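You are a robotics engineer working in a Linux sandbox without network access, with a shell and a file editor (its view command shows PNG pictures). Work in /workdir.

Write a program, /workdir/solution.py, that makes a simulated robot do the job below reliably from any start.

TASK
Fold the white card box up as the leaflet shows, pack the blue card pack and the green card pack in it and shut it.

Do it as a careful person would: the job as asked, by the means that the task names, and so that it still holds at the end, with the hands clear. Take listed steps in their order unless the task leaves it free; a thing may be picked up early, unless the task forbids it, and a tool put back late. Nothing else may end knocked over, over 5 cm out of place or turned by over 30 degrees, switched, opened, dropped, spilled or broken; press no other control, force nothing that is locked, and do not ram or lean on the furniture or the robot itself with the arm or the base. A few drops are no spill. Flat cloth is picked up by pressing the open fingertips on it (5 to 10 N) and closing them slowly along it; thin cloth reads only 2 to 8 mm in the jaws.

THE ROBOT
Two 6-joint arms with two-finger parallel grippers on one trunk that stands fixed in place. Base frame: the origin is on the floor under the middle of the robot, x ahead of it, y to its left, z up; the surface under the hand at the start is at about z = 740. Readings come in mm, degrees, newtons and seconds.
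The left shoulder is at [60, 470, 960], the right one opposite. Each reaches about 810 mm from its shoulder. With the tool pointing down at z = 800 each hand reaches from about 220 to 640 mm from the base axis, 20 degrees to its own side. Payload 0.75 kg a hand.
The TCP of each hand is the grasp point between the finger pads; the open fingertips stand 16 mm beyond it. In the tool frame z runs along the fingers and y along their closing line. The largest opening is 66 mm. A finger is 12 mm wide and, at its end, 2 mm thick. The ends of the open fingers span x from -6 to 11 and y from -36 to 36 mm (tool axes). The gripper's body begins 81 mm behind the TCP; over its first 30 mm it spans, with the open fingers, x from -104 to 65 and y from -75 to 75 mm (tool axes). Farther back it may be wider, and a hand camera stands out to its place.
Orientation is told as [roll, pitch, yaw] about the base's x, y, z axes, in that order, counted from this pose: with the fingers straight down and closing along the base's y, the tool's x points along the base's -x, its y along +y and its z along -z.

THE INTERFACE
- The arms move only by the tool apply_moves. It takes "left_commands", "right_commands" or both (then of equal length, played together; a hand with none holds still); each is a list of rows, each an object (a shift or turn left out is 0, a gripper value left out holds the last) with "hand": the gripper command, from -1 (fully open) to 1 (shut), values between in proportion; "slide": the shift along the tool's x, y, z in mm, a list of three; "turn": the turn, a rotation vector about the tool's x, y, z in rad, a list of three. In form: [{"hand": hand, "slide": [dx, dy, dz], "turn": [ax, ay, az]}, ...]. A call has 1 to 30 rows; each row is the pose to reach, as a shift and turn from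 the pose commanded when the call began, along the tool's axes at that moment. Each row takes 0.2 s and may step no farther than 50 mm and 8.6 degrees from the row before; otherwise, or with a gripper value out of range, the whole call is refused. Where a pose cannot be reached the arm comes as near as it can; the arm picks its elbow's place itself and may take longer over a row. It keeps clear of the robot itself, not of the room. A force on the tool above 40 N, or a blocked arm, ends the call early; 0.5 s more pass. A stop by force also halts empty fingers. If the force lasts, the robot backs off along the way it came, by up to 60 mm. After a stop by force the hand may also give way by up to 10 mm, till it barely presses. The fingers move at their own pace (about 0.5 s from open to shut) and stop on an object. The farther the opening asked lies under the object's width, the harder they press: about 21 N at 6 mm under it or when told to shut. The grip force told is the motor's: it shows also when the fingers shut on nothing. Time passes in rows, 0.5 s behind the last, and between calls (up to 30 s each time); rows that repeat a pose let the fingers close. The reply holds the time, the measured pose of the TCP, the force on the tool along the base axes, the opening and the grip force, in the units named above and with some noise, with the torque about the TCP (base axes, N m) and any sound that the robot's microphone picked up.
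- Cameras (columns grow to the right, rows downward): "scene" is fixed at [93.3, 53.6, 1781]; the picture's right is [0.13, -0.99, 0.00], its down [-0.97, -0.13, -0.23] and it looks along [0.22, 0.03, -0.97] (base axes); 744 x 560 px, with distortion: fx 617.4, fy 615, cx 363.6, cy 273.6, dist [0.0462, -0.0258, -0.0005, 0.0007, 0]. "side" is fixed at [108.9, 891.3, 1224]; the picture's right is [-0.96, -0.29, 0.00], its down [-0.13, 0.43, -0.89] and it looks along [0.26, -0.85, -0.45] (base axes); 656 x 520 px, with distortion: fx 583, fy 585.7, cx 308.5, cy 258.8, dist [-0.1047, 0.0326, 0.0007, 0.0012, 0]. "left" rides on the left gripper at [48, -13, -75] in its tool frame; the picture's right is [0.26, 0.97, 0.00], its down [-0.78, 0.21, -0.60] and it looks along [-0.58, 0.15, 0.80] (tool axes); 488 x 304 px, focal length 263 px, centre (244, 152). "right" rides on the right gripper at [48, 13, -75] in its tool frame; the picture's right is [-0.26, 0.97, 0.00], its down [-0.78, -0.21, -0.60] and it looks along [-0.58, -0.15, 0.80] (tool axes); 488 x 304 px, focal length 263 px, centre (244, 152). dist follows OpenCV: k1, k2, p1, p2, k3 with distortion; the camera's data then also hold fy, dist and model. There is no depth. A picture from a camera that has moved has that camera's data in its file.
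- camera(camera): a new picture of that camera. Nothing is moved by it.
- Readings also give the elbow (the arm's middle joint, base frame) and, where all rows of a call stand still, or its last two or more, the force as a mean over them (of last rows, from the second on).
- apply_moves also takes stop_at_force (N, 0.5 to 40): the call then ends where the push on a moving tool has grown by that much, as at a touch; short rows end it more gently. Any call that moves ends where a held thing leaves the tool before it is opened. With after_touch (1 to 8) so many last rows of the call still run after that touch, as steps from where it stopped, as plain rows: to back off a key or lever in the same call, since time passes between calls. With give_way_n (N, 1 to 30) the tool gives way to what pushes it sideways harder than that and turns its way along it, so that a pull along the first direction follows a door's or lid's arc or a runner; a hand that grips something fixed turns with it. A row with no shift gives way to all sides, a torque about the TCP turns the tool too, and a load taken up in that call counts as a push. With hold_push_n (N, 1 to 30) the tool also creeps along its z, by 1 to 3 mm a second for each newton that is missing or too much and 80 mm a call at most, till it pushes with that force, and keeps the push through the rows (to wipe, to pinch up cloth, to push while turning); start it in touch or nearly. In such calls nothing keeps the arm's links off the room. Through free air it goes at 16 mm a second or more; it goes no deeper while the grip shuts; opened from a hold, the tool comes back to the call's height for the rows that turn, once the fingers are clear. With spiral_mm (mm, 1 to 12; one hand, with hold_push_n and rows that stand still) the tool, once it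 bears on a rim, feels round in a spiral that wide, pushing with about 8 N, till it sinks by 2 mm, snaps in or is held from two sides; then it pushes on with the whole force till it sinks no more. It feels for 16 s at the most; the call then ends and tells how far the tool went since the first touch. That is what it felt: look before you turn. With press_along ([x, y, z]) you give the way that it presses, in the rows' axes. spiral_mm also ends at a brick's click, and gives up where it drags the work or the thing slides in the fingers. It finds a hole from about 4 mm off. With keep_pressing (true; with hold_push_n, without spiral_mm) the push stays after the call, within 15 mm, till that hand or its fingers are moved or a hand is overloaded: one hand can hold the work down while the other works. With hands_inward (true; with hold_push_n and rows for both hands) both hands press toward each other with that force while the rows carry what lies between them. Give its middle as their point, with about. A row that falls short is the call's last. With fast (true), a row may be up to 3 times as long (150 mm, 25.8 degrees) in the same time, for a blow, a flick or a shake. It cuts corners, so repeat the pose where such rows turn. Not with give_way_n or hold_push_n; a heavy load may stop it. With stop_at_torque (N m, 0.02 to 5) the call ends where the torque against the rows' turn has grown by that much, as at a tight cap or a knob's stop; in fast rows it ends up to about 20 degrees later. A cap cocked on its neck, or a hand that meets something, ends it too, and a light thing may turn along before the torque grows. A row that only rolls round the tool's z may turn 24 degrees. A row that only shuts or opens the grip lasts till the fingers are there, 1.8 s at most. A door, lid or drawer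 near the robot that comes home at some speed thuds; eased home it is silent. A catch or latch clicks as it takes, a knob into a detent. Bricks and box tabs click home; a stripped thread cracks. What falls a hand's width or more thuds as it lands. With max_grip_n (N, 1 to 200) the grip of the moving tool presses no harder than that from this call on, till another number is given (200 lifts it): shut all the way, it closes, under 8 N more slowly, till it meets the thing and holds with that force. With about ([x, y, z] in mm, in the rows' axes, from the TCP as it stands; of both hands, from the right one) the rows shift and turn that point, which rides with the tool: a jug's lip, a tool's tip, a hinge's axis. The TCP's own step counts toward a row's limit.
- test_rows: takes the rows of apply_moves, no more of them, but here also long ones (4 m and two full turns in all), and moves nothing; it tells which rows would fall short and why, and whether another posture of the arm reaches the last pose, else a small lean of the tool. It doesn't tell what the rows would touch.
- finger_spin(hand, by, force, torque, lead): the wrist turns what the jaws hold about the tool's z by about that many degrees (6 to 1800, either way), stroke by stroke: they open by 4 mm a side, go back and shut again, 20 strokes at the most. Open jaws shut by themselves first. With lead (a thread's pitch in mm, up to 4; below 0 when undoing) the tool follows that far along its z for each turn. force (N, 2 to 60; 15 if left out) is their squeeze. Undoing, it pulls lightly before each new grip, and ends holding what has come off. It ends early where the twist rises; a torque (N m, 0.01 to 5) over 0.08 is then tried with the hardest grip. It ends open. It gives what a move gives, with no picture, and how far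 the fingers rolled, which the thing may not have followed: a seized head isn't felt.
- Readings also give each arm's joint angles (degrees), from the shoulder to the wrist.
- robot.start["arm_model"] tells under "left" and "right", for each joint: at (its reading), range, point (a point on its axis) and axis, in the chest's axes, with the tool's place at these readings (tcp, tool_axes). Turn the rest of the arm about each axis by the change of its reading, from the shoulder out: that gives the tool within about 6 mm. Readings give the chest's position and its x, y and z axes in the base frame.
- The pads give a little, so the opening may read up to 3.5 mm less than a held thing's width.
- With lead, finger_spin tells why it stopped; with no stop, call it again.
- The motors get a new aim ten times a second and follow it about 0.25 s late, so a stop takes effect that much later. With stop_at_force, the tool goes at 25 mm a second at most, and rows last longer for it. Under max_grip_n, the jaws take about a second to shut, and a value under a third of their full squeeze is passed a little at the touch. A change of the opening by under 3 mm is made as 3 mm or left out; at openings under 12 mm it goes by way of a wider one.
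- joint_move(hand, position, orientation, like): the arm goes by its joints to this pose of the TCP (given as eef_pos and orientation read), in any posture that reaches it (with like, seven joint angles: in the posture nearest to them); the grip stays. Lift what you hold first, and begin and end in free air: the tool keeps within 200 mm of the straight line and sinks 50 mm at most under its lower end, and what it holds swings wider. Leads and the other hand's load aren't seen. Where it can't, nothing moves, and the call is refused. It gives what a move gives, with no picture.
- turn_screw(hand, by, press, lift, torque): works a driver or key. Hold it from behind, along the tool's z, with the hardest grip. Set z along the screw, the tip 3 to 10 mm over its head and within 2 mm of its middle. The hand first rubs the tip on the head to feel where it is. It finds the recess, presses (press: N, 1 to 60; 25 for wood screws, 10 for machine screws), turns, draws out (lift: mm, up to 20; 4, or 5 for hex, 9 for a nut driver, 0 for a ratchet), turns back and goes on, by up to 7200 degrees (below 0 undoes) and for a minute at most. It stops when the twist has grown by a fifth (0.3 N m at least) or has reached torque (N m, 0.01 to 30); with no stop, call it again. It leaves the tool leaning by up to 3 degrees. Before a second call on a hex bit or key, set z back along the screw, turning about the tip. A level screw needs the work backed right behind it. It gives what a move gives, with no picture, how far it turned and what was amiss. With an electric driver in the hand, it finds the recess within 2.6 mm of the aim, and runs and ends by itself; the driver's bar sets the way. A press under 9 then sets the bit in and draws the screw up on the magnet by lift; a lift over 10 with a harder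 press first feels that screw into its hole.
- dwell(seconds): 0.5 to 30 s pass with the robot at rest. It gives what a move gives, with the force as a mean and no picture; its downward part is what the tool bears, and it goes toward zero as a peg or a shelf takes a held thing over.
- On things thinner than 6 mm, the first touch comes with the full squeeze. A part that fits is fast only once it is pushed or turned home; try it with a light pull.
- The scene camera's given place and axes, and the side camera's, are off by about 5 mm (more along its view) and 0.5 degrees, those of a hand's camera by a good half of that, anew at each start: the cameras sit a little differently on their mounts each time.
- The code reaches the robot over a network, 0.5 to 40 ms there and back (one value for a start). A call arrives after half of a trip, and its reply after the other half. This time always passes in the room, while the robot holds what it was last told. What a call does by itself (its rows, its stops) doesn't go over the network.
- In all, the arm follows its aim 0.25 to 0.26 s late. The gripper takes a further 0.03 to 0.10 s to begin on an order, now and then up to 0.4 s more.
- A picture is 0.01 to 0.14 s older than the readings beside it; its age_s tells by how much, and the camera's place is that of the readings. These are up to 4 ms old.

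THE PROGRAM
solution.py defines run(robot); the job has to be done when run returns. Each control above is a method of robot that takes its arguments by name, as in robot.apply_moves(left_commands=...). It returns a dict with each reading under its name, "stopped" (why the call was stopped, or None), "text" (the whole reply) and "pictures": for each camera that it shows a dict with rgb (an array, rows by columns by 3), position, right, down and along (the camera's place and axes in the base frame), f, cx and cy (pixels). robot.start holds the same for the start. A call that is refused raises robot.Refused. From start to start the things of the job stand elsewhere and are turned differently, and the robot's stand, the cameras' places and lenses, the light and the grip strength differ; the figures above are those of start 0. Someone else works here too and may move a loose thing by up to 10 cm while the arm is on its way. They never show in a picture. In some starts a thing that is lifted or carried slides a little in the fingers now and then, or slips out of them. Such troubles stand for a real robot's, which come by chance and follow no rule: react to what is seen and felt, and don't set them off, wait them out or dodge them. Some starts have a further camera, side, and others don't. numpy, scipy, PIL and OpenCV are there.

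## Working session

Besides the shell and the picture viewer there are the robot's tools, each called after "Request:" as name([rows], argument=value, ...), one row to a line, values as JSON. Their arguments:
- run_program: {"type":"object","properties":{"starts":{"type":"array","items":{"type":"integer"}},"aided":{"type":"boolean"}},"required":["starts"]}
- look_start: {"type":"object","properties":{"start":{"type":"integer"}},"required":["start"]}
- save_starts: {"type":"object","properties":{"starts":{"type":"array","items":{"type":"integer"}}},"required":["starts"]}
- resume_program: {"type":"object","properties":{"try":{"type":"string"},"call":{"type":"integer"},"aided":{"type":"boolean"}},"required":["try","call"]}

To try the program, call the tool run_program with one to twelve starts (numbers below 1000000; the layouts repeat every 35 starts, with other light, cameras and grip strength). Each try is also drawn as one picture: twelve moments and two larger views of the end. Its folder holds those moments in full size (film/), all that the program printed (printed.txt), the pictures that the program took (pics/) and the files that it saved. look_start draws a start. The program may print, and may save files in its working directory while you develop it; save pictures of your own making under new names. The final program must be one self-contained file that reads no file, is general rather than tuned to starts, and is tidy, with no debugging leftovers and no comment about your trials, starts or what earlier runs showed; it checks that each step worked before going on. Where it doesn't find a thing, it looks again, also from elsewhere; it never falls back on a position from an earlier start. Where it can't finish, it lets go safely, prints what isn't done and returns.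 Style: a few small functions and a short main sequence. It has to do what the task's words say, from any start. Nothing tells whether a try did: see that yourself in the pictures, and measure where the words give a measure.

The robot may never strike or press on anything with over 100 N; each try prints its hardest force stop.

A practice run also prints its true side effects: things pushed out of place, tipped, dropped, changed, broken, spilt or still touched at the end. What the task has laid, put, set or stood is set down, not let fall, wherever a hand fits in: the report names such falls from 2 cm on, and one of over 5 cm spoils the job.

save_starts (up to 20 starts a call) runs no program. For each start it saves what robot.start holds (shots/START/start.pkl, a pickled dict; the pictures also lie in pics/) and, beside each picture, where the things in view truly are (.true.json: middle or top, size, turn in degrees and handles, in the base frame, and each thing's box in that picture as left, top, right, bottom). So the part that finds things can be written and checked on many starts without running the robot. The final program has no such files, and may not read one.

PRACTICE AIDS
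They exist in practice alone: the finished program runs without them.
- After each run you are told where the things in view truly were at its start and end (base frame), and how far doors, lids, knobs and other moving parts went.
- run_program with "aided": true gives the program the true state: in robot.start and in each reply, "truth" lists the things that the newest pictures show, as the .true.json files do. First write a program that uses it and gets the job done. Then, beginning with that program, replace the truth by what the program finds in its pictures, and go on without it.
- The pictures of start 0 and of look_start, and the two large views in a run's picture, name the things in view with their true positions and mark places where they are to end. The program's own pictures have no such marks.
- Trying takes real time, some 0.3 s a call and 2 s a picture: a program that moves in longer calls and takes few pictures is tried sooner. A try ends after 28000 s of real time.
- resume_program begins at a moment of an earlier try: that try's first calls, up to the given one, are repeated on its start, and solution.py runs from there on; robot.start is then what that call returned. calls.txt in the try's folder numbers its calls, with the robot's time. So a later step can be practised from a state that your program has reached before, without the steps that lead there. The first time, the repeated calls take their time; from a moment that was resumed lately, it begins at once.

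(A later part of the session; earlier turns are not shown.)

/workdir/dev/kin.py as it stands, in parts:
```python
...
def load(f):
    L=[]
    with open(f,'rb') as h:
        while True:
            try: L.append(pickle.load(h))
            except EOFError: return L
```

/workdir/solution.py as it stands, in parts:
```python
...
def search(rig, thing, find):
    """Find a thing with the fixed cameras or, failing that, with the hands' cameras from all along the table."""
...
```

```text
truly, at the start (base frame, mm): white card box middle [296.0, 84.0, 741.0], turned -30.0 degrees; blue card pack middle [486.0, -157.0, 748.0], turned -69.0 degrees; white card box inside top [297.0, 85.0, 743.0], turned -30.0 degrees; green card pack middle [349.0, 510.0, 748.0], turned -92.0 degrees; white card box left lid wing middle [309.0, 313.0, 741.0], turned to 0.0 degrees (shut 90.0, open 0.0); white card box lid middle [397.0, 258.0, 741.0], turned to -0.0 degrees (shut 90.0, open 0.0); white card box front wall middle [244.0, -5.0, 741.0], turned to -0.0 degrees (shut 90.0, open 0.0); white card box wall top middle [227.0, -33.0, 741.0], turned to -0.0 degrees (shut 90.0, open 0.0); white card box left back ear middle [247.0, 229.0, 741.0], turned to 0.0 degrees (shut 90.0, open 0.0); white card box lid flap middle [444.0, 338.0, 741.0], turned to 0.0 degrees (shut 90.0, open 0.0); white card box back wall middle [348.0, 173.0, 741.0], turned to -0.0 degrees (shut 90.0, open 0.0); white card box right front ear middle [345.0, -61.0, 741.0], turned to -0.0 degrees (shut 90.0, open 0.0); white card box inner wall middle [211.0, -61.0, 741.0], turned to -0.0 degrees (shut 90.0, open 0.0); white card box right side middle [396.0, 26.0, 741.0], turned to -0.0 degrees (shut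 90.0, open 0.0); white card box right lid wing middle [489.0, 208.0, 741.0], turned to 0.0 degrees (shut 90.0, open 0.0); white card box left front ear middle [146.0, 56.0, 741.0], turned to -0.0 degrees (shut 90.0, open 0.0)
truly, at the end (base frame, mm): white card box middle [353.0, -14.0, 741.0], turned 0.0 degrees; blue card pack middle [389.0, -10.0, 751.0], turned -92.0 degrees; white card box inside top [353.0, -12.0, 743.0], turned 0.0 degrees; green card pack middle [321.0, -3.0, 751.0], turned -90.0 degrees; corner carton middle [660.0, -405.0, 762.0], turned -94.0 degrees; wax tin middle [660.0, -300.0, 767.0], turned -79.0 degrees; chalk tub middle [740.0, 580.0, 777.0], turned -96.0 degrees; white card box wall top middle [353.0, -85.0, 799.0], turned to 93.9 degrees (shut 90.0, open 0.0); white card box front wall middle [353.0, -88.0, 771.0], turned to 89.5 degrees (shut 90.0, open 0.0); white card box inner wall middle [353.0, -81.0, 770.0], turned to 85.4 degrees (shut 90.0, open 0.0); paste tub middle [760.0, -400.0, 777.0], turned -82.0 degrees; white card box lid flap middle [353.0, -76.0, 773.0], turned to 87.1 degrees (shut 90.0, open 0.0); staple carton middle [660.0, -190.0, 762.0], turned -103.0 degrees
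truly, parts that move: white card box left lid wing turns from 90 (shut) to 0 (open) degrees: 0 at the start, 0 to 151.1 on the way, 89.9 at the end; white card box lid turns from 90 (shut) to 0 (open) degrees: -0 at the start, -2.1 to 91.9 on the way, 91.9 at the end; white card box front wall turns from 90 (shut) to 0 (open) degrees: -0 at the start, -0 to 90.6 on the way, 89.5 at the end; white card box wall top turns from 90 (shut) to 0 (open) degrees: -0 at the start, -0.1 to 94.2 on the way, 93.9 at the end; white card box left back ear turns from 90 (shut) to 0 (open) degrees: 0 at the start, -9.1 to 172 on the way, 91.7 at the end; white card box lid flap turns from 90 (shut) to 0 (open) degrees: 0 at the start, 0 to 117 on the way, 87.1 at the end; white card box back wall turns from 90 (shut) to 0 (open) degrees: -0 at the start, -0.2 to 90.5 on the way, 88 at the end; white card box right front ear turns from 90 (shut) to 0 (open) degrees: -0 at the start, -6.3 to 170 on the way, 89.6 at the end
The box is folded, packed and shut.

start 441: the program ran to its end; ended at 1091 s after 435 calls; force stops 0; side effects: none; picture: runs/083_start441/film.png
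truly, at the start (base frame, mm): white card box middle [411.0, 89.0, 741.0], turned 34.0 degrees; blue card pack middle [450.0, -308.0, 748.0], turned -136.0 degrees; white card box inside top [410.0, 91.0, 743.0], turned 34.0 degrees; green card pack middle [500.0, 510.0, 748.0], turned 2.0 degrees; white card box left front ear middle [372.0, -59.0, 741.0], turned to -0.0 degrees (shut 90.0, open 0.0); white card box left side middle [315.0, 24.0, 741.0], turned to -0.0 degrees (shut 90.0, open 0.0); white card box front wall middle [469.0, 4.0, 741.0], turned to -0.0 degrees (shut 90.0, open 0.0); white card box wall top middle [487.0, -23.0, 741.0], turned to -0.0 degrees (shut 90.0, open 0.0); white card box inner wall middle [505.0, -49.0, 741.0], turned to -0.0 degrees (shut 90.0, open 0.0); white card box left back ear middle [259.0, 107.0, 741.0], turned to 0.0 degrees (shut 90.0, open 0.0); white card box lid middle [297.0, 255.0, 741.0], turned to -0.0 degrees (shut 90.0, open 0.0); white card box back wall middle [353.0, 174.0, 741.0], turned to -0.0 degrees (shut 90.0, open 0.0); white card box right lid wing middle [381.0, 317.0, 741.0], turned to 0.0 degrees (shut 90.0, open 0.0); white card box right back ear middle [450.0, 237.0, 741.0], turned to 0.0 degrees (shut 90.0, open 0.0); white card box right front ear middle [563.0, 72.0, 741.0], turned to -0.0 degrees (shut 90.0, open 0.0); white card box lid flap middle [245.0, 332.0, 741.0], turned to 0.0 degrees (shut 90.0, open 0.0)
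truly, at the end (base frame, mm): white card box middle [355.0, -14.0, 741.0], turned -1.0 degrees; blue card pack middle [389.0, -12.0, 751.0], turned -91.0 degrees; white card box inside top [355.0, -12.0, 743.0], turned -1.0 degrees; green card pack middle [322.0, -4.0, 751.0], turned -91.0 degrees; white card box wall top middle [354.0, -85.0, 799.0], turned to 93.7 degrees (shut 90.0, open 0.0); corner carton middle [760.0, -455.0, 762.0], turned -94.0 degrees; white card box front wall middle [354.0, -88.0, 771.0], turned to 89.5 degrees (shut 90.0, open 0.0); white card box inner wall middle [354.0, -81.0, 770.0], turned to 85.6 degrees (shut 90.0, open 0.0); white card box lid flap middle [354.0, -77.0, 775.0], turned to 87.7 degrees (shut 90.0, open 0.0); white card box left front ear middle [297.0, -84.0, 771.0], turned to 89.6 degrees (shut 90.0, open 0.0); wax tin middle [760.0, -350.0, 767.0], turned -79.0 degrees
truly, parts that move: white card box left front ear turns from 90 (shut) to 0 (open) degrees: -0 at the start, -7.2 to 172 on the way, 89.6 at the end; white card box left side turns from 90 (shut) to 0 (open) degrees: -0 at the start, -0 to 138.2 on the way, 89.6 at the end; white card box front wall turns from 90 (shut) to 0 (open) degrees: -0 at the start, -0 to 90.6 on the way, 89.5 at the end; white card box wall top turns from 90 (shut) to 0 (open) degrees: -0 at the start, -0.1 to 94.4 on the way, 93.7 at the end; white card box inner wall turns from 90 (shut) to 0 (open) degrees: -0 at the start, -0 to 110.6 on the way, 85.6 at the end; white card box left back ear turns from 90 (shut) to 0 (open) degrees: 0 at the start, -7.1 to 172 on the way, 93.3 at the end; white card box lid turns from 90 (shut) to 0 (open) degrees: -0 at the start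, -2.2 to 91.6 on the way, 91.6 at the end; white card box back wall turns from 90 (shut) to 0 (open) degrees: -0 at the start, -0.1 to 90.5 on the way, 88.5 at the end
The box is folded, packed and shut.

start 442: the program ran to its end; ended at 1080 s after 423 calls; force stops 0; side effects: none; picture: runs/083_start442/film.png
truly, at the start (base frame, mm): white card box middle [389.0, -7.0, 741.0], turned -10.0 degrees; blue card pack middle [336.0, -261.0, 748.0], turned 146.0 degrees; white card box inside top [390.0, -5.0, 743.0], turned -10.0 degrees; green card pack middle [461.0, 477.0, 748.0], turned 54.0 degrees; white card box lid middle [424.0, 192.0, 741.0], turned to -0.0 degrees (shut 90.0, open 0.0); white card box left lid wing middle [322.0, 213.0, 741.0], turned to 0.0 degrees (shut 90.0, open 0.0); white card box back wall middle [407.0, 95.0, 741.0], turned to -0.0 degrees (shut 90.0, open 0.0); white card box left back ear middle [293.0, 112.0, 741.0], turned to 0.0 degrees (shut 90.0, open 0.0); white card box lid flap middle [440.0, 284.0, 741.0], turned to 0.0 degrees (shut 90.0, open 0.0); white card box right lid wing middle [527.0, 177.0, 741.0], turned to 0.0 degrees (shut 90.0, open 0.0); white card box wall top middle [366.0, -140.0, 741.0], turned to -0.0 degrees (shut 90.0, open 0.0); white card box front wall middle [372.0, -108.0, 741.0], turned to -0.0 degrees (shut 90.0, open 0.0); white card box inner wall middle [361.0, -172.0, 741.0], turned to -0.0 degrees (shut 90.0, open 0.0); white card box right back ear middle [520.0, 72.0, 741.0], turned to 0.0 degrees (shut 90.0, open 0.0); white card box left side middle [275.0, 13.0, 741.0], turned to -0.0 degrees (shut 90.0, open 0.0); white card box left front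 ear middle [258.0, -85.0, 741.0], turned to -0.0 degrees (shut 90.0, open 0.0)
truly, at the end (base frame, mm): white card box middle [350.0, -12.0, 741.0], turned 1.0 degrees; blue card pack middle [388.0, -6.0, 751.0], turned -89.0 degrees; white card box inside top [350.0, -10.0, 743.0], turned 1.0 degrees; green card pack middle [319.0, -5.0, 751.0], turned -88.0 degrees; white card box wall top middle [351.0, -83.0, 799.0], turned to 93.3 degrees (shut 90.0, open 0.0); white card box front wall middle [351.0, -86.0, 771.0], turned to 89.5 degrees (shut 90.0, open 0.0); corner carton middle [760.0, -455.0, 762.0], turned -94.0 degrees; white card box inner wall middle [351.0, -79.0, 770.0], turned to 85.9 degrees (shut 90.0, open 0.0); white card box lid flap middle [351.0, -74.0, 775.0], turned to 87.7 degrees (shut 90.0, open 0.0); white card box left front ear middle [294.0, -83.0, 771.0], turned to 89.6 degrees (shut 90.0, open 0.0); wax tin middle [760.0, -350.0, 767.0], turned -79.0 degrees
truly, parts that move: white card box lid turns from 90 (shut) to 0 (open) degrees: -0 at the start, -0.2 to 91 on the way, 91 at the end; white card box left lid wing turns from 90 (shut) to 0 (open) degrees: 0 at the start, 0 to 150.6 on the way, 89.6 at the end; white card box back wall turns from 90 (shut) to 0 (open) degrees: -0 at the start, -1.1 to 90.5 on the way, 89.1 at the end; white card box left back ear turns from 90 (shut) to 0 (open) degrees: 0 at the start, -7.4 to 172 on the way, 93.6 at the end; white card box lid flap turns from 90 (shut) to 0 (open) degrees: 0 at the start, 0 to 118.8 on the way, 87.7 at the end; white card box right lid wing turns from 90 (shut) to 0 (open) degrees: 0 at the start, 0 to 148.1 on the way, 88.2 at the end; white card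 box wall top turns from 90 (shut) to 0 (open) degrees: -0 at the start, -0.1 to 94.5 on the way, 93.3 at the end; white card box front wall turns from 90 (shut) to 0 (open) degrees: -0 at the start, -0 to 90.6 on the way, 89.5 at the end
The box is folded, packed and shut.

start 443: the program ran to its end; ended at 1071 s after 419 calls; force stops 0; side effects: none; picture: runs/083_start443/film.png
truly, at the start (base frame, mm): white card box middle [374.0, 110.0, 741.0], turned -11.0 degrees; blue card pack middle [365.0, -218.0, 748.0], turned -146.0 degrees; white card box inside top [374.0, 112.0, 743.0], turned -11.0 degrees; green card pack middle [335.0, 471.0, 748.0], turned 149.0 degrees; white card box lid middle [414.0, 307.0, 741.0], turned to -0.0 degrees (shut 90.0, open 0.0); white card box lid flap middle [432.0, 399.0, 741.0], turned to 0.0 degrees (shut 90.0, open 0.0); white card box left lid wing middle [313.0, 331.0, 741.0], turned to 0.0 degrees (shut 90.0, open 0.0); white card box right lid wing middle [516.0, 290.0, 741.0], turned to 0.0 degrees (shut 90.0, open 0.0); white card box back wall middle [394.0, 211.0, 741.0], turned to -0.0 degrees (shut 90.0, open 0.0); white card box inner wall middle [341.0, -54.0, 741.0], turned to -0.0 degrees (shut 90.0, open 0.0); white card box wall top middle [347.0, -23.0, 741.0], turned to -0.0 degrees (shut 90.0, open 0.0); white card box left back ear middle [281.0, 231.0, 741.0], turned to 0.0 degrees (shut 90.0, open 0.0); white card box left front ear middle [241.0, 35.0, 741.0], turned to -0.0 degrees (shut 90.0, open 0.0); white card box front wall middle [354.0, 9.0, 741.0], turned to -0.0 degrees (shut 90.0, open 0.0); white card box right back ear middle [507.0, 186.0, 741.0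], turned to 0.0 degrees (shut 90.0, open 0.0); white card box left side middle [261.0, 133.0, 741.0], turned to -0.0 degrees (shut 90.0, open 0.0)
truly, at the end (base frame, mm): white card box middle [355.0, -15.0, 741.0], turned 1.0 degrees; blue card pack middle [391.0, -10.0, 751.0], turned -89.0 degrees; white card box inside top [355.0, -13.0, 743.0], turned 1.0 degrees; green card pack middle [323.0, -6.0, 751.0], turned 91.0 degrees; corner carton middle [710.0, -405.0, 762.0], turned -94.0 degrees; wax tin middle [710.0, -300.0, 767.0], turned -79.0 degrees; white card box wall top middle [356.0, -86.0, 799.0], turned to 94.0 degrees (shut 90.0, open 0.0); white card box front wall middle [356.0, -89.0, 771.0], turned to 89.5 degrees (shut 90.0, open 0.0); white card box inner wall middle [356.0, -82.0, 770.0], turned to 85.3 degrees (shut 90.0, open 0.0); white card box lid flap middle [356.0, -78.0, 775.0], turned to 87.7 degrees (shut 90.0, open 0.0); chalk tub middle [790.0, 580.0, 777.0], turned -96.0 degrees
truly, parts that move: white card box lid turns from 90 (shut) to 0 (open) degrees: -0 at the start, -2.1 to 90.7 on the way, 90.7 at the end; white card box lid flap turns from 90 (shut) to 0 (open) degrees: 0 at the start, 0 to 116.3 on the way, 87.7 at the end; white card box left lid wing turns from 90 (shut) to 0 (open) degrees: 0 at the start, 0 to 150.2 on the way, 89.4 at the end; white card box right lid wing turns from 90 (shut) to 0 (open) degrees: 0 at the start, 0 to 149.9 on the way, 89.2 at the end; white card box back wall turns from 90 (shut) to 0 (open) degrees: -0 at the start, -0.1 to 90.5 on the way, 89.1 at the end; white card box inner wall turns from 90 (shut) to 0 (open) degrees: -0 at the start, -0.1 to 109.2 on the way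, 85.3 at the end; white card box wall top turns from 90 (shut) to 0 (open) degrees: -0 at the start, -0.1 to 96.9 on the way, 94 at the end; white card box left back ear turns from 90 (shut) to 0 (open) degrees: 0 at the start, -10 to 172 on the way, 94.2 at the end
The box is folded, packed and shut.

start 444: the program ran to its end; ended at 1021 s after 396 calls; force stops 0; side effects: none; picture: runs/083_start444/film.png
truly, at the start (base frame, mm): white card box middle [323.0, 54.0, 741.0], turned 23.0 degrees; blue card pack middle [477.0, -337.0, 748.0], turned -135.0 degrees; white card box inside top [322.0, 56.0, 743.0], turned 23.0 degrees; green card pack middle [457.0, 414.0, 748.0], turned 82.0 degrees; white card box right back ear middle [389.0, 192.0, 741.0], turned to 0.0 degrees (shut 90.0, open 0.0); white card box right lid wing middle [337.0, 283.0, 741.0], turned to 0.0 degrees (shut 90.0, open 0.0); white card box back wall middle [282.0, 149.0, 741.0], turned to -0.0 degrees (shut 90.0, open 0.0); white card box lid middle [243.0, 239.0, 741.0], turned to -0.0 degrees (shut 90.0, open 0.0); white card box inner wall middle [389.0, -100.0, 741.0], turned to -0.0 degrees (shut 90.0, open 0.0); white card box wall top middle [376.0, -70.0, 741.0], turned to -0.0 degrees (shut 90.0, open 0.0); white card box front wall middle [363.0, -41.0, 741.0], turned to -0.0 degrees (shut 90.0, open 0.0); white card box right side middle [429.0, 100.0, 741.0], turned to -0.0 degrees (shut 90.0, open 0.0); white card box left front ear middle [256.0, -83.0, 741.0], turned to -0.0 degrees (shut 90.0, open 0.0); white card box lid flap middle [206.0, 325.0, 741.0], turned to -0.0 degrees (shut 90.0, open 0.0); white card box left side middle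 [216.0, 9.0, 741.0], turned to -0.0 degrees (shut 90.0, open 0.0); leaflet middle [608.0, 99.0, 873.0], turned -91.0 degrees
truly, at the end (base frame, mm): white card box middle [358.0, -13.0, 741.0], turned 1.0 degrees; blue card pack middle [392.0, -4.0, 751.0], turned -90.0 degrees; white card box inside top [358.0, -11.0, 743.0], turned 1.0 degrees; green card pack middle [325.0, -6.0, 751.0], turned 90.0 degrees; corner carton middle [660.0, -455.0, 762.0], turned -94.0 degrees; wax tin middle [660.0, -350.0, 767.0], turned -79.0 degrees; chalk tub middle [740.0, 530.0, 777.0], turned -96.0 degrees; staple carton middle [660.0, -240.0, 762.0], turned -103.0 degrees; white card box wall top middle [359.0, -84.0, 799.0], turned to 94.3 degrees (shut 90.0, open 0.0); paste tub middle [760.0, -450.0, 777.0], turned -82.0 degrees; white card box front wall middle [359.0, -87.0, 771.0], turned to 89.5 degrees (shut 90.0, open 0.0); white card box inner wall middle [359.0, -80.0, 770.0], turned to 85.0 degrees (shut 90.0, open 0.0); white card box lid flap middle [359.0, -75.0, 778.0], turned to 88.8 degrees (shut 90.0, open 0.0); white card box left front ear middle [302.0, -84.0, 771.0], turned to 89.6 degrees (shut 90.0, open 0.0); eyelet carton middle [760.0, -340.0, 762.0], turned -88.0 degrees
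truly, parts that move: white card box right back ear turns from 90 (shut) to 0 (open) degrees: 0 at the start, -6.9 to 172 on the way, 92 at the end; white card box right lid wing turns from 90 (shut) to 0 (open) degrees: 0 at the start, 0 to 146.9 on the way, 88.2 at the end; white card box back wall turns from 90 (shut) to 0 (open) degrees: -0 at the start, -0.7 to 90.5 on the way, 89.7 at the end; white card box lid turns from 90 (shut) to 0 (open) degrees: -0 at the start, -2.2 to 90.1 on the way, 90.1 at the end; white card box inner wall turns from 90 (shut) to 0 (open) degrees: -0 at the start, -0.1 to 110.8 on the way, 85 at the end; white card box wall top turns from 90 (shut) to 0 (open) degrees: -0 at the start, -0.1 to 94.8 on the way, 94.3 at the end; white card box front wall turns from 90 (shut) to 0 (open) degrees: -0 at the start, -0 to 90.7 on the way, 89.5 at the end; white card box right side turns from 90 (shut) to 0 (open) degrees: -0 at the start, -0 to 138.1 on the way, 89.7 at the end
The box is folded, packed and shut.

start 445: the program ran to its end; ended at 1042 s after 403 calls; force stops 0; side effects: none; picture: runs/083_start445/film.png
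truly, at the start (base frame, mm): white card box middle [424.0, 20.0, 741.0], turned -7.0 degrees; blue card pack middle [359.0, -289.0, 748.0], turned 161.0 degrees; white card box inside top [424.0, 21.0, 743.0], turned -7.0 degrees; green card pack middle [515.0, 509.0, 748.0], turned 31.0 degrees; white card box left front ear middle [297.0, -66.0, 741.0], turned to -0.0 degrees (shut 90.0, open 0.0); white card box wall top middle [407.0, -115.0, 741.0], turned to -0.0 degrees (shut 90.0, open 0.0); white card box inner wall middle [403.0, -147.0, 741.0], turned to -0.0 degrees (shut 90.0, open 0.0); white card box front wall middle [411.0, -83.0, 741.0], turned to -0.0 degrees (shut 90.0, open 0.0); white card box left back ear middle [321.0, 133.0, 741.0], turned to 0.0 degrees (shut 90.0, open 0.0); white card box left lid wing middle [346.0, 235.0, 741.0], turned to 0.0 degrees (shut 90.0, open 0.0); white card box left side middle [309.0, 34.0, 741.0], turned to -0.0 degrees (shut 90.0, open 0.0); white card box back wall middle [436.0, 122.0, 741.0], turned to -0.0 degrees (shut 90.0, open 0.0); white card box lid middle [448.0, 219.0, 741.0], turned to -0.0 degrees (shut 90.0, open 0.0); white card box right front ear middle [526.0, -94.0, 741.0], turned to -0.0 degrees (shut 90.0, open 0.0); white card box lid flap middle [460.0, 312.0, 741.0], turned to 0.0 degrees (shut 90.0, open 0.0); white card box right side middle [539.0, 5.0, 741.0], turned to -0.0 degrees (shut 90.0, open 0.0)
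truly, at the end (base frame, mm): white card box middle [354.0, -17.0, 741.0], turned 0.0 degrees; blue card pack middle [393.0, -12.0, 751.0], turned -91.0 degrees; white card box inside top [354.0, -15.0, 743.0], turned 0.0 degrees; green card pack middle [322.0, -14.0, 751.0], turned -90.0 degrees; white card box wall top middle [354.0, -88.0, 799.0], turned to 92.5 degrees (shut 90.0, open 0.0); white card box front wall middle [354.0, -91.0, 771.0], turned to 89.5 degrees (shut 90.0, open 0.0); corner carton middle [760.0, -455.0, 762.0], turned -94.0 degrees; white card box inner wall middle [354.0, -84.0, 771.0], turned to 86.8 degrees (shut 90.0, open 0.0); white card box lid flap middle [354.0, -80.0, 776.0], turned to 88.2 degrees (shut 90.0, open 0.0); wax tin middle [760.0, -350.0, 767.0], turned -79.0 degrees
truly, parts that move: white card box left front ear turns from 90 (shut) to 0 (open) degrees: -0 at the start, -5.7 to 172 on the way, 89.6 at the end; white card box wall top turns from 90 (shut) to 0 (open) degrees: -0 at the start, -0.1 to 94.1 on the way, 92.5 at the end; white card box inner wall turns from 90 (shut) to 0 (open) degrees: -0 at the start, -0.1 to 112.5 on the way, 86.8 at the end; white card box front wall turns from 90 (shut) to 0 (open) degrees: -0 at the start, -0 to 90.6 on the way, 89.5 at the end; white card box left back ear turns from 90 (shut) to 0 (open) degrees: 0 at the start, -5.7 to 172 on the way, 93.8 at the end; white card box left lid wing turns from 90 (shut) to 0 (open) degrees: 0 at the start, 0 to 148.2 on the way, 88.2 at the end; white card box left side turns from 90 (shut) to 0 (open) degrees: -0 at the start, -0 to 137.5 on the way, 89.5 at the end; white card box back wall turns from 90 (shut) to 0 (open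) degrees: -0 at the start, -1.4 to 90.5 on the way, 88.7 at the end
The box is folded, packed and shut.
```

```bash
cd /workdir && cat > tmp/ends.py <<'E'
from PIL import Image, ImageDraw
import glob, json, sys, numpy as np
runs=sorted(r for p in sys.argv[1:] for r in glob.glob('runs/'+p))
n=6; S=240
W=Image.new('RGB',(n*S,S*((len(runs)+n-1)//n)))
for i,r in enumerate(runs):
    f=sorted(glob.glob(r+'/pics/*_scene.png'))[-1]
    c=json.load(open(f[:-3]+'json'))
    d=np.array([358,-12,790])-c['position']
    z=d@c['along']; u=c['cx']+c['f']*(d@c['right'])/z; v=c['cy']+c['f']*(d@c['down'])/z
    h=c['f']*135/z
    im=Image.open(f).convert('RGB').crop((int(u-h),int(v-h),int(u+h),int(v+h))).resize((S,S),Image.LANCZOS)
    ImageDraw.Draw(im).text((4,4),r[-3:],fill='yellow')
    W.paste(im,(S*(i%n),S*(i//n)))
W.save('tmp/a.png')
E
python3 tmp/ends.py '082_*' '083_*'
```

```text
(no output)
```

View /workdir/tmp/a.png

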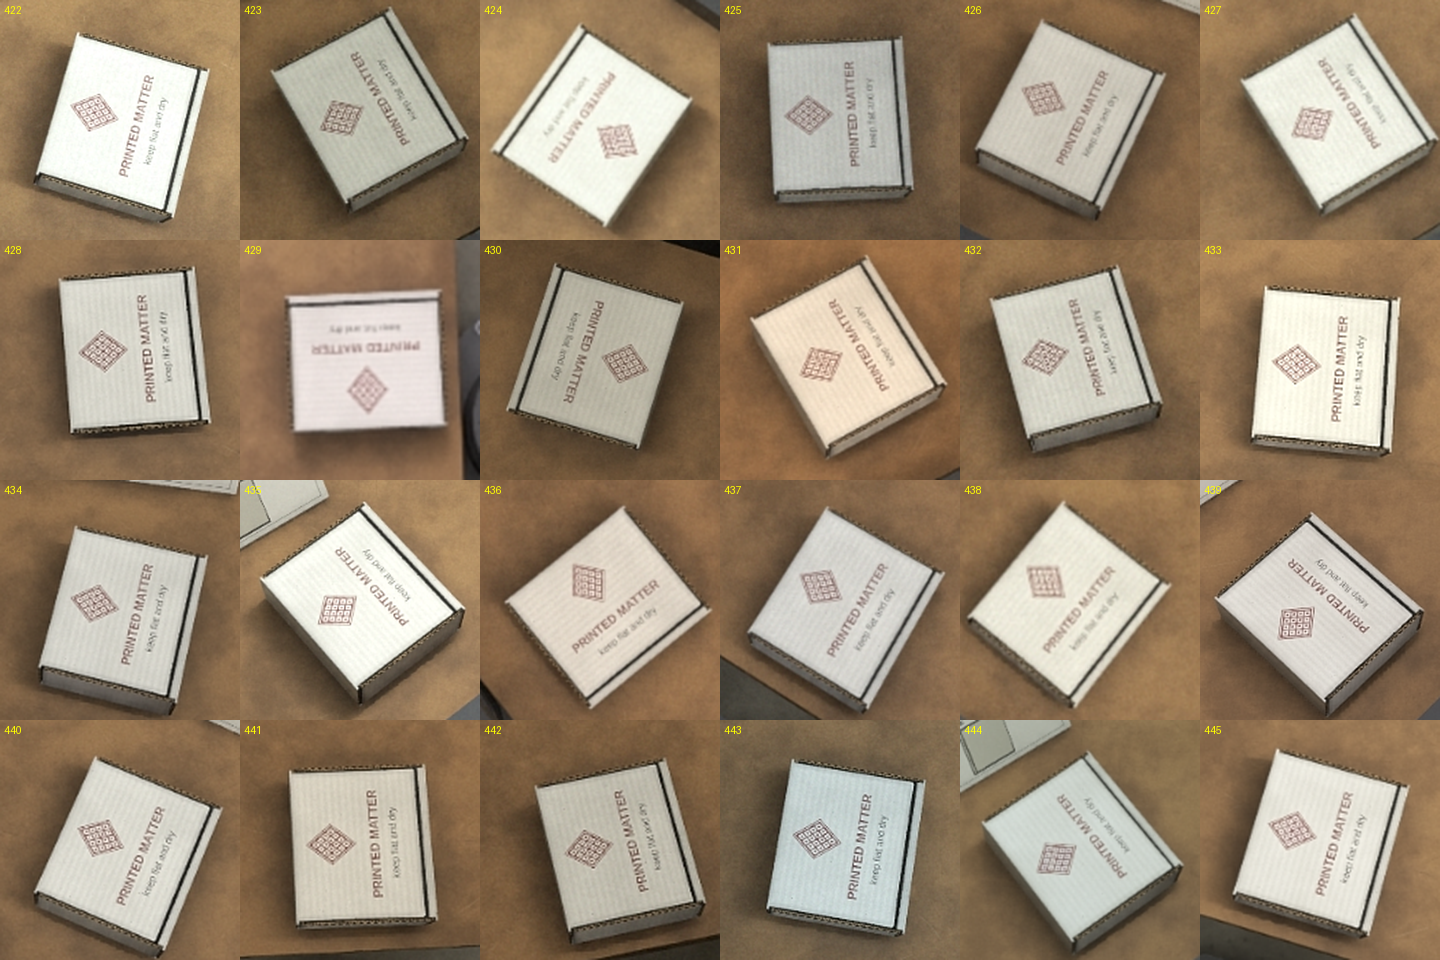

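```bash
cd /workdir && python3 - <<'E'
import glob,os,re
for r in sorted(glob.glob('runs/08[23]_*')):
    calls=[l.split() for l in open(r+'/calls.txt')]
    pics=sorted(os.path.basename(p)[:-4] for p in glob.glob(r+'/pics/*.png'))
    hand=[p for p in pics if re.search('left|right',p) and int(p[:3])>100]
    print(r[-3:],len(calls),'dwell',sum(c[-1]=='dwell' for c in calls),'joint',sum(c[-1]=='joint_move' for c in calls),'scene',sum('scene' in p for p in pics),'side',sum('side' in p for p in pics),hand)
E
cmp solution.py runs/083_start445/solution.py && echo same
```

```text
422 394 dwell 21 joint 2 scene 27 side 27 ['381_right', '391_right', '397_left', '406_left']
423 396 dwell 21 joint 4 scene 27 side 27 ['383_right', '392_right', '398_left', '407_left']
424 395 dwell 21 joint 2 scene 28 side 28 ['381_right', '390_right', '396_left', '406_left']
425 397 dwell 21 joint 2 scene 28 side 28 ['382_right', '393_right', '399_left', '408_left']
426 400 dwell 21 joint 2 scene 28 side 28 ['384_right', '396_right', '402_left', '411_left']
427 423 dwell 21 joint 4 scene 31 side 31 ['394_right', '403_right', '409_left', '424_left', '433_left']
428 400 dwell 21 joint 2 scene 28 side 28 ['384_right', '394_right', '400_left', '411_left']
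429 401 dwell 21 joint 2 scene 28 side 28 ['384_right', '396_right', '402_left', '412_left']
430 398 dwell 21 joint 2 scene 28 side 28 ['386_right', '395_right', '401_left', '410_left']
431 421 dwell 21 joint 4 scene 30 side 30 ['391_right', '401_right', '407_left', '423_left', '433_left']
432 424 dwell 21 joint 2 scene 29 side 29 ['410_right', '419_right', '425_left', '434_left']
433 397 dwell 21 joint 2 scene 28 side 28 ['383_right', '394_right', '400_left', '409_left']
434 457 dwell 21 joint 4 scene 35 side 35 ['408_right', '424_right', '442_right', '451_right', '457_left', '466_left']
435 411 dwell 21 joint 2 scene 29 side 29 ['399_right', '408_right', '414_left', '424_left']
436 412 dwell 21 joint 2 scene 30 side 30 ['398_right', '410_right', '416_left', '425_left']
437 415 dwell 21 joint 2 scene 30 side 30 ['397_right', '407_right', '413_left', '426_left']
438 396 dwell 21 joint 2 scene 28 side 28 ['382_right', '391_right', '397_left', '407_left']
439 406 dwell 21 joint 2 scene 29 side 29 ['392_right', '403_right', '409_left', '418_left']
440 406 dwell 21 joint 2 scene 29 side 29 ['390_right', '400_right', '406_left', '418_left']
441 435 dwell 21 joint 2 scene 29 side 29 ['414_right', '427_right', '433_left', '444_left']
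442 423 dwell 21 joint 4 scene 31 side 31 ['394_right', '403_right', '409_left', '424_left', '433_left']
443 419 dwell 21 joint 2 scene 30 side 30 ['393_right', '405_right', '411_left', '420_left']
444 396 dwell 21 joint 2 scene 28 side 28 ['384_right', '393_right', '399_left', '408_left']
445 403 dwell 21 joint 2 scene 29 side 29 ['390_right', '400_right', '406_left', '415_left']
same
```

```bash
cd /workdir && python3 - <<'E'
from PIL import Image, ImageDraw
items=[('082_start427','409_left'),('082_start427','424_left'),('082_start431','407_left'),('082_start431','423_left'),('083_start442','409_left'),('083_start442','424_left'),('083_start434','408_right'),('083_start434','424_right'),('083_start434','442_right')]
W=Image.new('RGB',(3*488,3*304))
for i,(r,p) in enumerate(items):
    im=Image.open(f'runs/{r}/pics/{p}.png').convert('RGB').resize((488,304))
    ImageDraw.Draw(im).text((4,4),r[-3:]+' '+p,fill='yellow')
    W.paste(im,(488*(i%3),304*(i//3)))
W.save('tmp/a.png')
E
for r in 082_start427 082_start431 083_start442 083_start434; do echo $r; awk '$1>=358 && $1<=400 {printf "%s:%s:%s ",$1,$2,substr($4,1,3)}' runs/$r/calls.txt; echo; done; grep -h -B6 -A2 'not in the fingers' runs/078_start340/log.txt runs/078_start377/log.txt | cut -c1-230
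```

```text
082_start427
358:935.5:app 359:937.5:app 360:937.5:cam 361:941.5:app 362:941.5:cam 363:941.5:cam 364:947.3:app 365:948.4:app 366:948.4:cam 367:949.9:app 368:951.6:app 369:953.9:app 370:955.8:app 371:961.5:app 372:963.0:app 373:964.4:app 374:968.5:app 375:969.3:joi 376:970.0:joi 377:970.0:cam 378:970.0:cam 379:975.3:app 380:976.5:app 381:976.5:cam 382:977.9:app 383:979.7:app 384:982.4:app 385:988.5:app 386:990.2:app 387:991.8:app 388:992.9:app 389:994.8:app 390:994.9:cam 391:999.0:app 392:999.0:cam 393:999.0:cam 394:1004.5:app 395:1006.2:app 396:1010.0:app 397:1012.3:app 398:1014.8:app 399:1018.0:app 400:1020.5:app 
082_start431
358:936.5:cam 359:936.5:cam 360:941.0:app 361:942.1:app 362:942.1:cam 363:943.5:app 364:944.5:app 365:946.2:app 366:948.3:app 367:950.7:app 368:955.5:app 369:957.2:app 370:958.5:app 371:962.6:app 372:963.4:joi 373:964.1:joi 374:964.1:cam 375:964.1:cam 376:968.2:app 377:969.3:app 378:969.3:cam 379:970.8:app 380:971.7:app 381:973.4:app 382:975.6:app 383:981.3:app 384:983.0:app 385:984.5:app 386:985.7:app 387:987.6:app 388:987.6:cam 389:991.7:app 390:991.7:cam 391:991.8:cam 392:997.2:app 393:999.0:app 394:1002.8:app 395:1005.1:app 396:1007.6:app 397:1010.8:app 398:1013.3:app 399:1015.8:app 400:1017.1:app 
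083_start442
358:931.6:app 359:933.6:app 360:933.6:cam 361:937.5:app 362:937.5:cam 363:937.6:cam 364:944.2:app 365:945.3:app 366:945.3:cam 367:946.8:app 368:948.5:app 369:950.9:app 370:952.8:app 371:958.7:app 372:960.2:app 373:961.6:app 374:965.7:app 375:966.5:joi 376:967.2:joi 377:967.2:cam 378:967.2:cam 379:973.0:app 380:974.1:app 381:974.1:cam 382:975.6:app 383:977.3:app 384:979.4:app 385:986.0:app 386:987.7:app 387:989.2:app 388:990.4:app 389:992.3:app 390:992.3:cam 391:996.5:app 392:996.5:cam 393:996.5:cam 394:1001.8:app 395:1003.3:app 396:1007.1:app 397:1009.4:app 398:1011.9:app 399:1015.1:app 400:1017.6:app 
083_start434
358:931.1:app 359:935.2:app 360:937.1:app 361:941.1:app 362:941.1:cam 363:941.1:cam 364:945.0:app 365:946.1:app 366:946.1:cam 367:947.6:app 368:948.5:app 369:950.2:app 370:952.8:app 371:955.6:app 372:959.0:app 373:960.5:app 374:961.8:app 375:965.8:app 376:966.5:joi 377:967.3:joi 378:967.3:cam 379:967.3:cam 380:971.1:app 381:972.2:app 382:972.2:cam 383:973.7:app 384:974.6:app 385:976.4:app 386:981.9:app 387:983.4:app 388:985.4:app 389:988.1:app 390:988.1:cam 391:988.2:cam 392:991.7:app 393:993.4:app 394:996.6:app 395:999.5:app 396:999.5:cam 397:999.6:cam 398:1003.4:app 399:1004.5:app 400:1004.5:cam 
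353 observe [357.7  -9.9   0.6] err[0.3 2.2 0.6] B:14 flap:61/68
356 pack blue close [ 363.  -419.   160.5] err[ 1.6  0.1 -0.5]
359 gripped R[ 361.9 -420.     3.9] e[-1.1 -1.  -0.1] F[1 0 4] w54 | box[358 -12 741] 0 t0 SF=90 SN=90 eNF=90 F=90 rim=94 in=85 wF=90 wN=90 flap=68
   !! call 360 ['stopped in row 15 (right hand): the held thing left the tool; the commanded pose is now the measured one']
   fit 0.94
368 observe [357.7  -9.8   0.6] err[0.3 2.3 0.6] 
RETRY the pack is not in the fingers []
368 pack blue  [ 374.  -202.    37.5] err[-0.4  0.1 -0.5]
aside blue [ 374.  -202.    37.5] (np.float64(485.0), np.float64(-340.0))
--
CHECKPOINT pack the blue pack call 339 t 921.2
342 pack green close [302. 523.  75.] err[-2.1 -2.8 -1. ]
345 gripped L[301.6 523.    3.1] e[-0.4 -0.  -0.9] F[0 0 2] w55 | box[359 -12 741] 0 t0 eFF=90 eNF=90 F=90 rim=94 in=85 B=8 wF=89 wN=89 flap=67
   !! call 346 ['heard: thud', 'stopped in row 10 (left hand): the held thing left the tool; the commanded pose is now the measured one']
   fit 1.01
353 observe [359.2 -13.5  -0.2] err[-1.  -3.3 -0.2] 
RETRY the pack is not in the fingers []
353 pack green  [308. 441.  78.] err[-1.1 -1.8  0. ]
aside green [308. 441.  78.] (np.float64(310.0), np.float64(525.0))
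```

View /workdir/tmp/a.png

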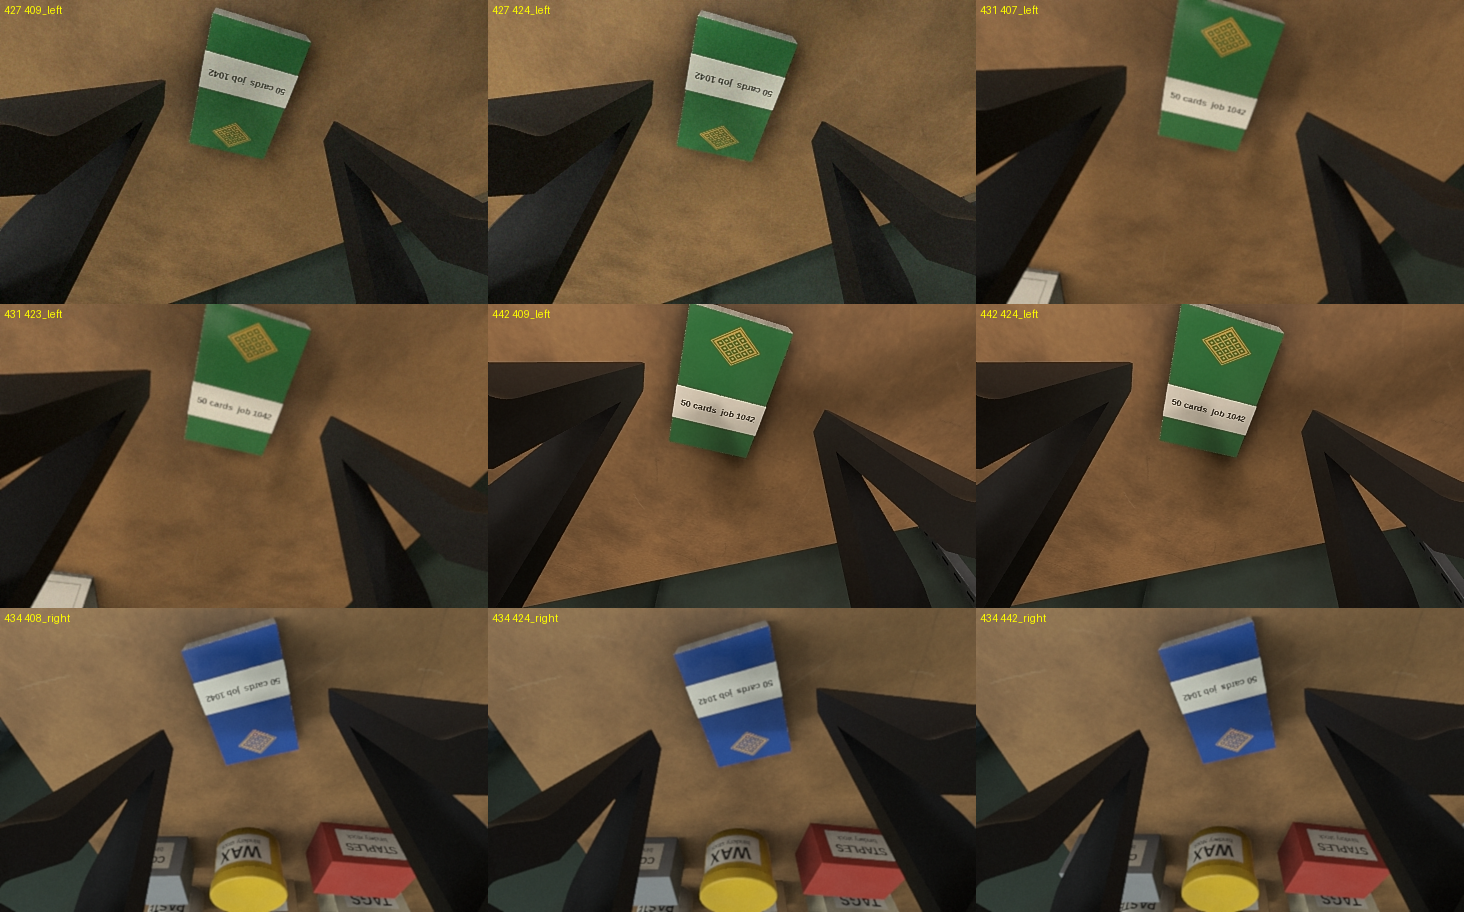

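Request:
run_program(starts=[446,447,448,449,450,451,452,453,454,455,456])

```text
start 446: the program ran to its end; ended at 1019 s after 401 calls; force stops 0; side effects: none; picture: runs/084_start446/film.png
truly, at the start (base frame, mm): white card box middle [298.0, -1.0, 741.0], turned 28.0 degrees; blue card pack middle [500.0, -257.0, 748.0], turned 64.0 degrees; white card box inside top [297.0, 1.0, 743.0], turned 28.0 degrees; green card pack middle [431.0, 521.0, 748.0], turned -130.0 degrees; white card box front wall middle [346.0, -92.0, 741.0], turned to -0.0 degrees (shut 90.0, open 0.0); white card box wall top middle [361.0, -121.0, 741.0], turned to -0.0 degrees (shut 90.0, open 0.0); white card box inner wall middle [376.0, -149.0, 741.0], turned to -0.0 degrees (shut 90.0, open 0.0); white card box right front ear middle [447.0, -35.0, 741.0], turned to -0.0 degrees (shut 90.0, open 0.0); white card box left front ear middle [243.0, -143.0, 741.0], turned to -0.0 degrees (shut 90.0, open 0.0); white card box right side middle [400.0, 53.0, 741.0], turned to -0.0 degrees (shut 90.0, open 0.0); white card box left side middle [195.0, -55.0, 741.0], turned to 0.0 degrees (shut 90.0, open 0.0); white card box right lid wing middle [293.0, 229.0, 741.0], turned to 0.0 degrees (shut 90.0, open 0.0); white card box right back ear middle [353.0, 142.0, 741.0], turned to 0.0 degrees (shut 90.0, open 0.0); white card box back wall middle [249.0, 90.0, 741.0], turned to -0.0 degrees (shut 90.0, open 0.0); white card box lid middle [203.0, 177.0, 741.0], turned to -0.0 degrees (shut 90.0, open 0.0); white card box left back ear middle [149.0, 33.0, 741.0], turned to 0.0 degrees (shut 90.0, open 0.0)
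truly, at the end (base frame, mm): white card box middle [352.0, -16.0, 741.0], turned 0.0 degrees; blue card pack middle [391.0, -8.0, 751.0], turned 90.0 degrees; white card box inside top [352.0, -15.0, 743.0], turned 0.0 degrees; green card pack middle [321.0, -11.0, 751.0], turned 89.0 degrees; corner carton middle [660.0, -455.0, 762.0], turned -94.0 degrees; wax tin middle [660.0, -350.0, 767.0], turned -79.0 degrees; chalk tub middle [740.0, 530.0, 777.0], turned -96.0 degrees; staple carton middle [660.0, -240.0, 762.0], turned -103.0 degrees; white card box wall top middle [352.0, -87.0, 799.0], turned to 94.0 degrees (shut 90.0, open 0.0); white card box front wall middle [352.0, -91.0, 771.0], turned to 89.5 degrees (shut 90.0, open 0.0); paste tub middle [760.0, -450.0, 777.0], turned -82.0 degrees; white card box inner wall middle [352.0, -84.0, 770.0], turned to 85.3 degrees (shut 90.0, open 0.0); white card box lid flap middle [352.0, -79.0, 774.0], turned to 87.4 degrees (shut 90.0, open 0.0); eyelet carton middle [760.0, -340.0, 762.0], turned -88.0 degrees
truly, parts that move: white card box front wall turns from 90 (shut) to 0 (open) degrees: -0 at the start, -0 to 90.6 on the way, 89.5 at the end; white card box wall top turns from 90 (shut) to 0 (open) degrees: -0 at the start, -0.2 to 96 on the way, 94 at the end; white card box inner wall turns from 90 (shut) to 0 (open) degrees: -0 at the start, -0.1 to 110.8 on the way, 85.3 at the end; white card box right front ear turns from 90 (shut) to 0 (open) degrees: -0 at the start, -7.3 to 170.2 on the way, 89.6 at the end; white card box left front ear turns from 90 (shut) to 0 (open) degrees: -0 at the start, -10.1 to 172 on the way, 89.6 at the end; white card box right side turns from 90 (shut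) to 0 (open) degrees: -0 at the start, -0 to 138.3 on the way, 89.7 at the end; white card box left side turns from 90 (shut) to 0 (open) degrees: 0 at the start, 0 to 139.7 on the way, 89.7 at the end; white card box right lid wing turns from 90 (shut) to 0 (open) degrees: 0 at the start, 0 to 149.4 on the way, 88.9 at the end
The box is folded, packed and shut.

start 447: the program ran to its end; ended at 1035 s after 400 calls; force stops 0; side effects: none; picture: runs/084_start447/film.png
truly, at the start (base frame, mm): white card box middle [386.0, 5.0, 741.0], turned 27.0 degrees; blue card pack middle [431.0, -319.0, 748.0], turned 172.0 degrees; white card box inside top [386.0, 7.0, 743.0], turned 27.0 degrees; green card pack middle [298.0, 470.0, 748.0], turned 76.0 degrees; white card box right lid wing middle [385.0, 235.0, 741.0], turned to 0.0 degrees (shut 90.0, open 0.0); white card box left front ear middle [330.0, -137.0, 741.0], turned to -0.0 degrees (shut 90.0, open 0.0); white card box lid middle [294.0, 184.0, 741.0], turned to -0.0 degrees (shut 90.0, open 0.0); white card box left side middle [284.0, -48.0, 741.0], turned to -0.0 degrees (shut 90.0, open 0.0); white card box right back ear middle [443.0, 147.0, 741.0], turned to 0.0 degrees (shut 90.0, open 0.0); white card box front wall middle [434.0, -87.0, 741.0], turned to -0.0 degrees (shut 90.0, open 0.0); white card box back wall middle [339.0, 97.0, 741.0], turned to -0.0 degrees (shut 90.0, open 0.0); white card box wall top middle [449.0, -115.0, 741.0], turned to -0.0 degrees (shut 90.0, open 0.0); white card box lid flap middle [251.0, 267.0, 741.0], turned to 0.0 degrees (shut 90.0, open 0.0); white card box inner wall middle [463.0, -144.0, 741.0], turned to -0.0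 degrees (shut 90.0, open 0.0); white card box left back ear middle [238.0, 41.0, 741.0], turned to 0.0 degrees (shut 90.0, open 0.0); white card box left lid wing middle [200.0, 139.0, 741.0], turned to 0.0 degrees (shut 90.0, open 0.0)
truly, at the end (base frame, mm): white card box middle [354.0, -16.0, 741.0], turned 0.0 degrees; blue card pack middle [390.0, -12.0, 751.0], turned -88.0 degrees; white card box inside top [354.0, -14.0, 743.0], turned 0.0 degrees; green card pack middle [321.0, -5.0, 751.0], turned 90.0 degrees; white card box wall top middle [355.0, -87.0, 799.0], turned to 93.8 degrees (shut 90.0, open 0.0); corner carton middle [760.0, -455.0, 762.0], turned -94.0 degrees; white card box front wall middle [355.0, -90.0, 771.0], turned to 89.5 degrees (shut 90.0, open 0.0); white card box inner wall middle [355.0, -83.0, 770.0], turned to 85.4 degrees (shut 90.0, open 0.0); wax tin middle [760.0, -350.0, 767.0], turned -79.0 degrees
truly, parts that move: white card box right lid wing turns from 90 (shut) to 0 (open) degrees: 0 at the start, 0 to 149.3 on the way, 89 at the end; white card box left front ear turns from 90 (shut) to 0 (open) degrees: -0 at the start, -7.7 to 172 on the way, 89.6 at the end; white card box lid turns from 90 (shut) to 0 (open) degrees: -0 at the start, -2.2 to 91.2 on the way, 91.2 at the end; white card box left side turns from 90 (shut) to 0 (open) degrees: -0 at the start, -0 to 138.5 on the way, 89.6 at the end; white card box right back ear turns from 90 (shut) to 0 (open) degrees: 0 at the start, -4.3 to 172 on the way, 92 at the end; white card box front wall turns from 90 (shut) to 0 (open) degrees: -0 at the start, -0 to 90.8 on the way, 89.5 at the end; white card box back wall turns from 90 (shut) to 0 (open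) degrees: -0 at the start, -1.4 to 90.5 on the way, 89.5 at the end; white card box wall top turns from 90 (shut) to 0 (open) degrees: -0 at the start, -0.1 to 96.3 on the way, 93.8 at the end
The box is folded, packed and shut.

start 448: the program ran to its end; ended at 8 s after 4 calls; force stops 0; side effects: none; picture: runs/084_start448/film.png
truly, at the start (base frame, mm): white card box middle [335.0, 94.0, 741.0], turned -27.0 degrees; blue card pack middle [290.0, -232.0, 748.0], turned -81.0 degrees; white card box inside top [335.0, 96.0, 743.0], turned -27.0 degrees; green card pack middle [303.0, 487.0, 748.0], turned -45.0 degrees; white card box left lid wing middle [336.0, 324.0, 741.0], turned to 0.0 degrees (shut 90.0, open 0.0); white card box lid middle [427.0, 273.0, 741.0], turned to -0.0 degrees (shut 90.0, open 0.0); white card box left back ear middle [278.0, 236.0, 741.0], turned to 0.0 degrees (shut 90.0, open 0.0); white card box lid flap middle [470.0, 356.0, 741.0], turned to 0.0 degrees (shut 90.0, open 0.0); white card box back wall middle [382.0, 186.0, 741.0], turned to -0.0 degrees (shut 90.0, open 0.0); white card box front wall middle [287.0, 3.0, 741.0], turned to -0.0 degrees (shut 90.0, open 0.0); white card box wall top middle [272.0, -26.0, 741.0], turned to -0.0 degrees (shut 90.0, open 0.0); white card box left side middle [232.0, 147.0, 741.0], turned to -0.0 degrees (shut 90.0, open 0.0); white card box right lid wing middle [521.0, 229.0, 741.0], turned to 0.0 degrees (shut 90.0, open 0.0); white card box inner wall middle [258.0, -55.0, 741.0], turned to -0.0 degrees (shut 90.0, open 0.0); white card box right front ear middle [391.0, -48.0, 741.0], turned to -0.0 degrees (shut 90.0, open 0.0); white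 card box left front ear middle [186.0, 58.0, 741.0], turned to -0.0 degrees (shut 90.0, open 0.0)
truly, at the end (base frame, mm): white card box middle [335.0, 94.0, 741.0], turned -27.0 degrees; blue card pack middle [290.0, -232.0, 748.0], turned -81.0 degrees; white card box inside top [335.0, 96.0, 743.0], turned -27.0 degrees; green card pack middle [303.0, 487.0, 748.0], turned -45.0 degrees; corner carton middle [660.0, -405.0, 762.0], turned -94.0 degrees; wax tin middle [660.0, -300.0, 767.0], turned -79.0 degrees; paste tub middle [760.0, -400.0, 777.0], turned -82.0 degrees; eyelet carton middle [760.0, -290.0, 762.0], turned -88.0 degrees; white card box lid flap middle [470.0, 356.0, 741.0], turned to 0.0 degrees (shut 90.0, open 0.0); staple carton middle [660.0, -190.0, 762.0], turned -103.0 degrees; white card box left lid wing middle [336.0, 324.0, 741.0], turned to 0.0 degrees (shut 90.0, open 0.0); white card box lid middle [427.0, 273.0, 741.0], turned to -0.0 degrees (shut 90.0, open 0.0); tag carton middle [760.0, -170.0, 762.0], turned -100.0 degrees; white card box left back ear middle [278.0, 236.0, 741.0], turned to 0.0 degrees (shut 90.0, open 0.0); white card box right lid wing middle [521.0, 229.0, 741.0], turned to 0.0 degrees (shut 90.0, open 0.0); white card box back wall middle [382.0, 186.0, 741.0], turned to -0.0 degrees (shut 90.0, open 0.0)
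truly, parts that move: white card box left lid wing turns from 90 (shut) to 0 (open) degrees: 0 at the start, 0 to 0 on the way, 0 at the end; white card box lid turns from 90 (shut) to 0 (open) degrees: -0 at the start, -0 to -0 on the way, -0 at the end; white card box left back ear turns from 90 (shut) to 0 (open) degrees: 0 at the start, 0 to 0 on the way, 0 at the end; white card box lid flap turns from 90 (shut) to 0 (open) degrees: 0 at the start, 0 to 0 on the way, 0 at the end; white card box back wall turns from 90 (shut) to 0 (open) degrees: -0 at the start, -0 to -0 on the way, -0 at the end; white card box front wall turns from 90 (shut) to 0 (open) degrees: -0 at the start, -0 to -0 on the way, -0 at the end; white card box wall top turns from 90 (shut) to 0 (open) degrees: -0 at the start, -0 to -0 on the way, -0 at the end; white card box left side turns from 90 (shut) to 0 (open) degrees: -0 at the start, -0 to -0 on the way, -0 at the end
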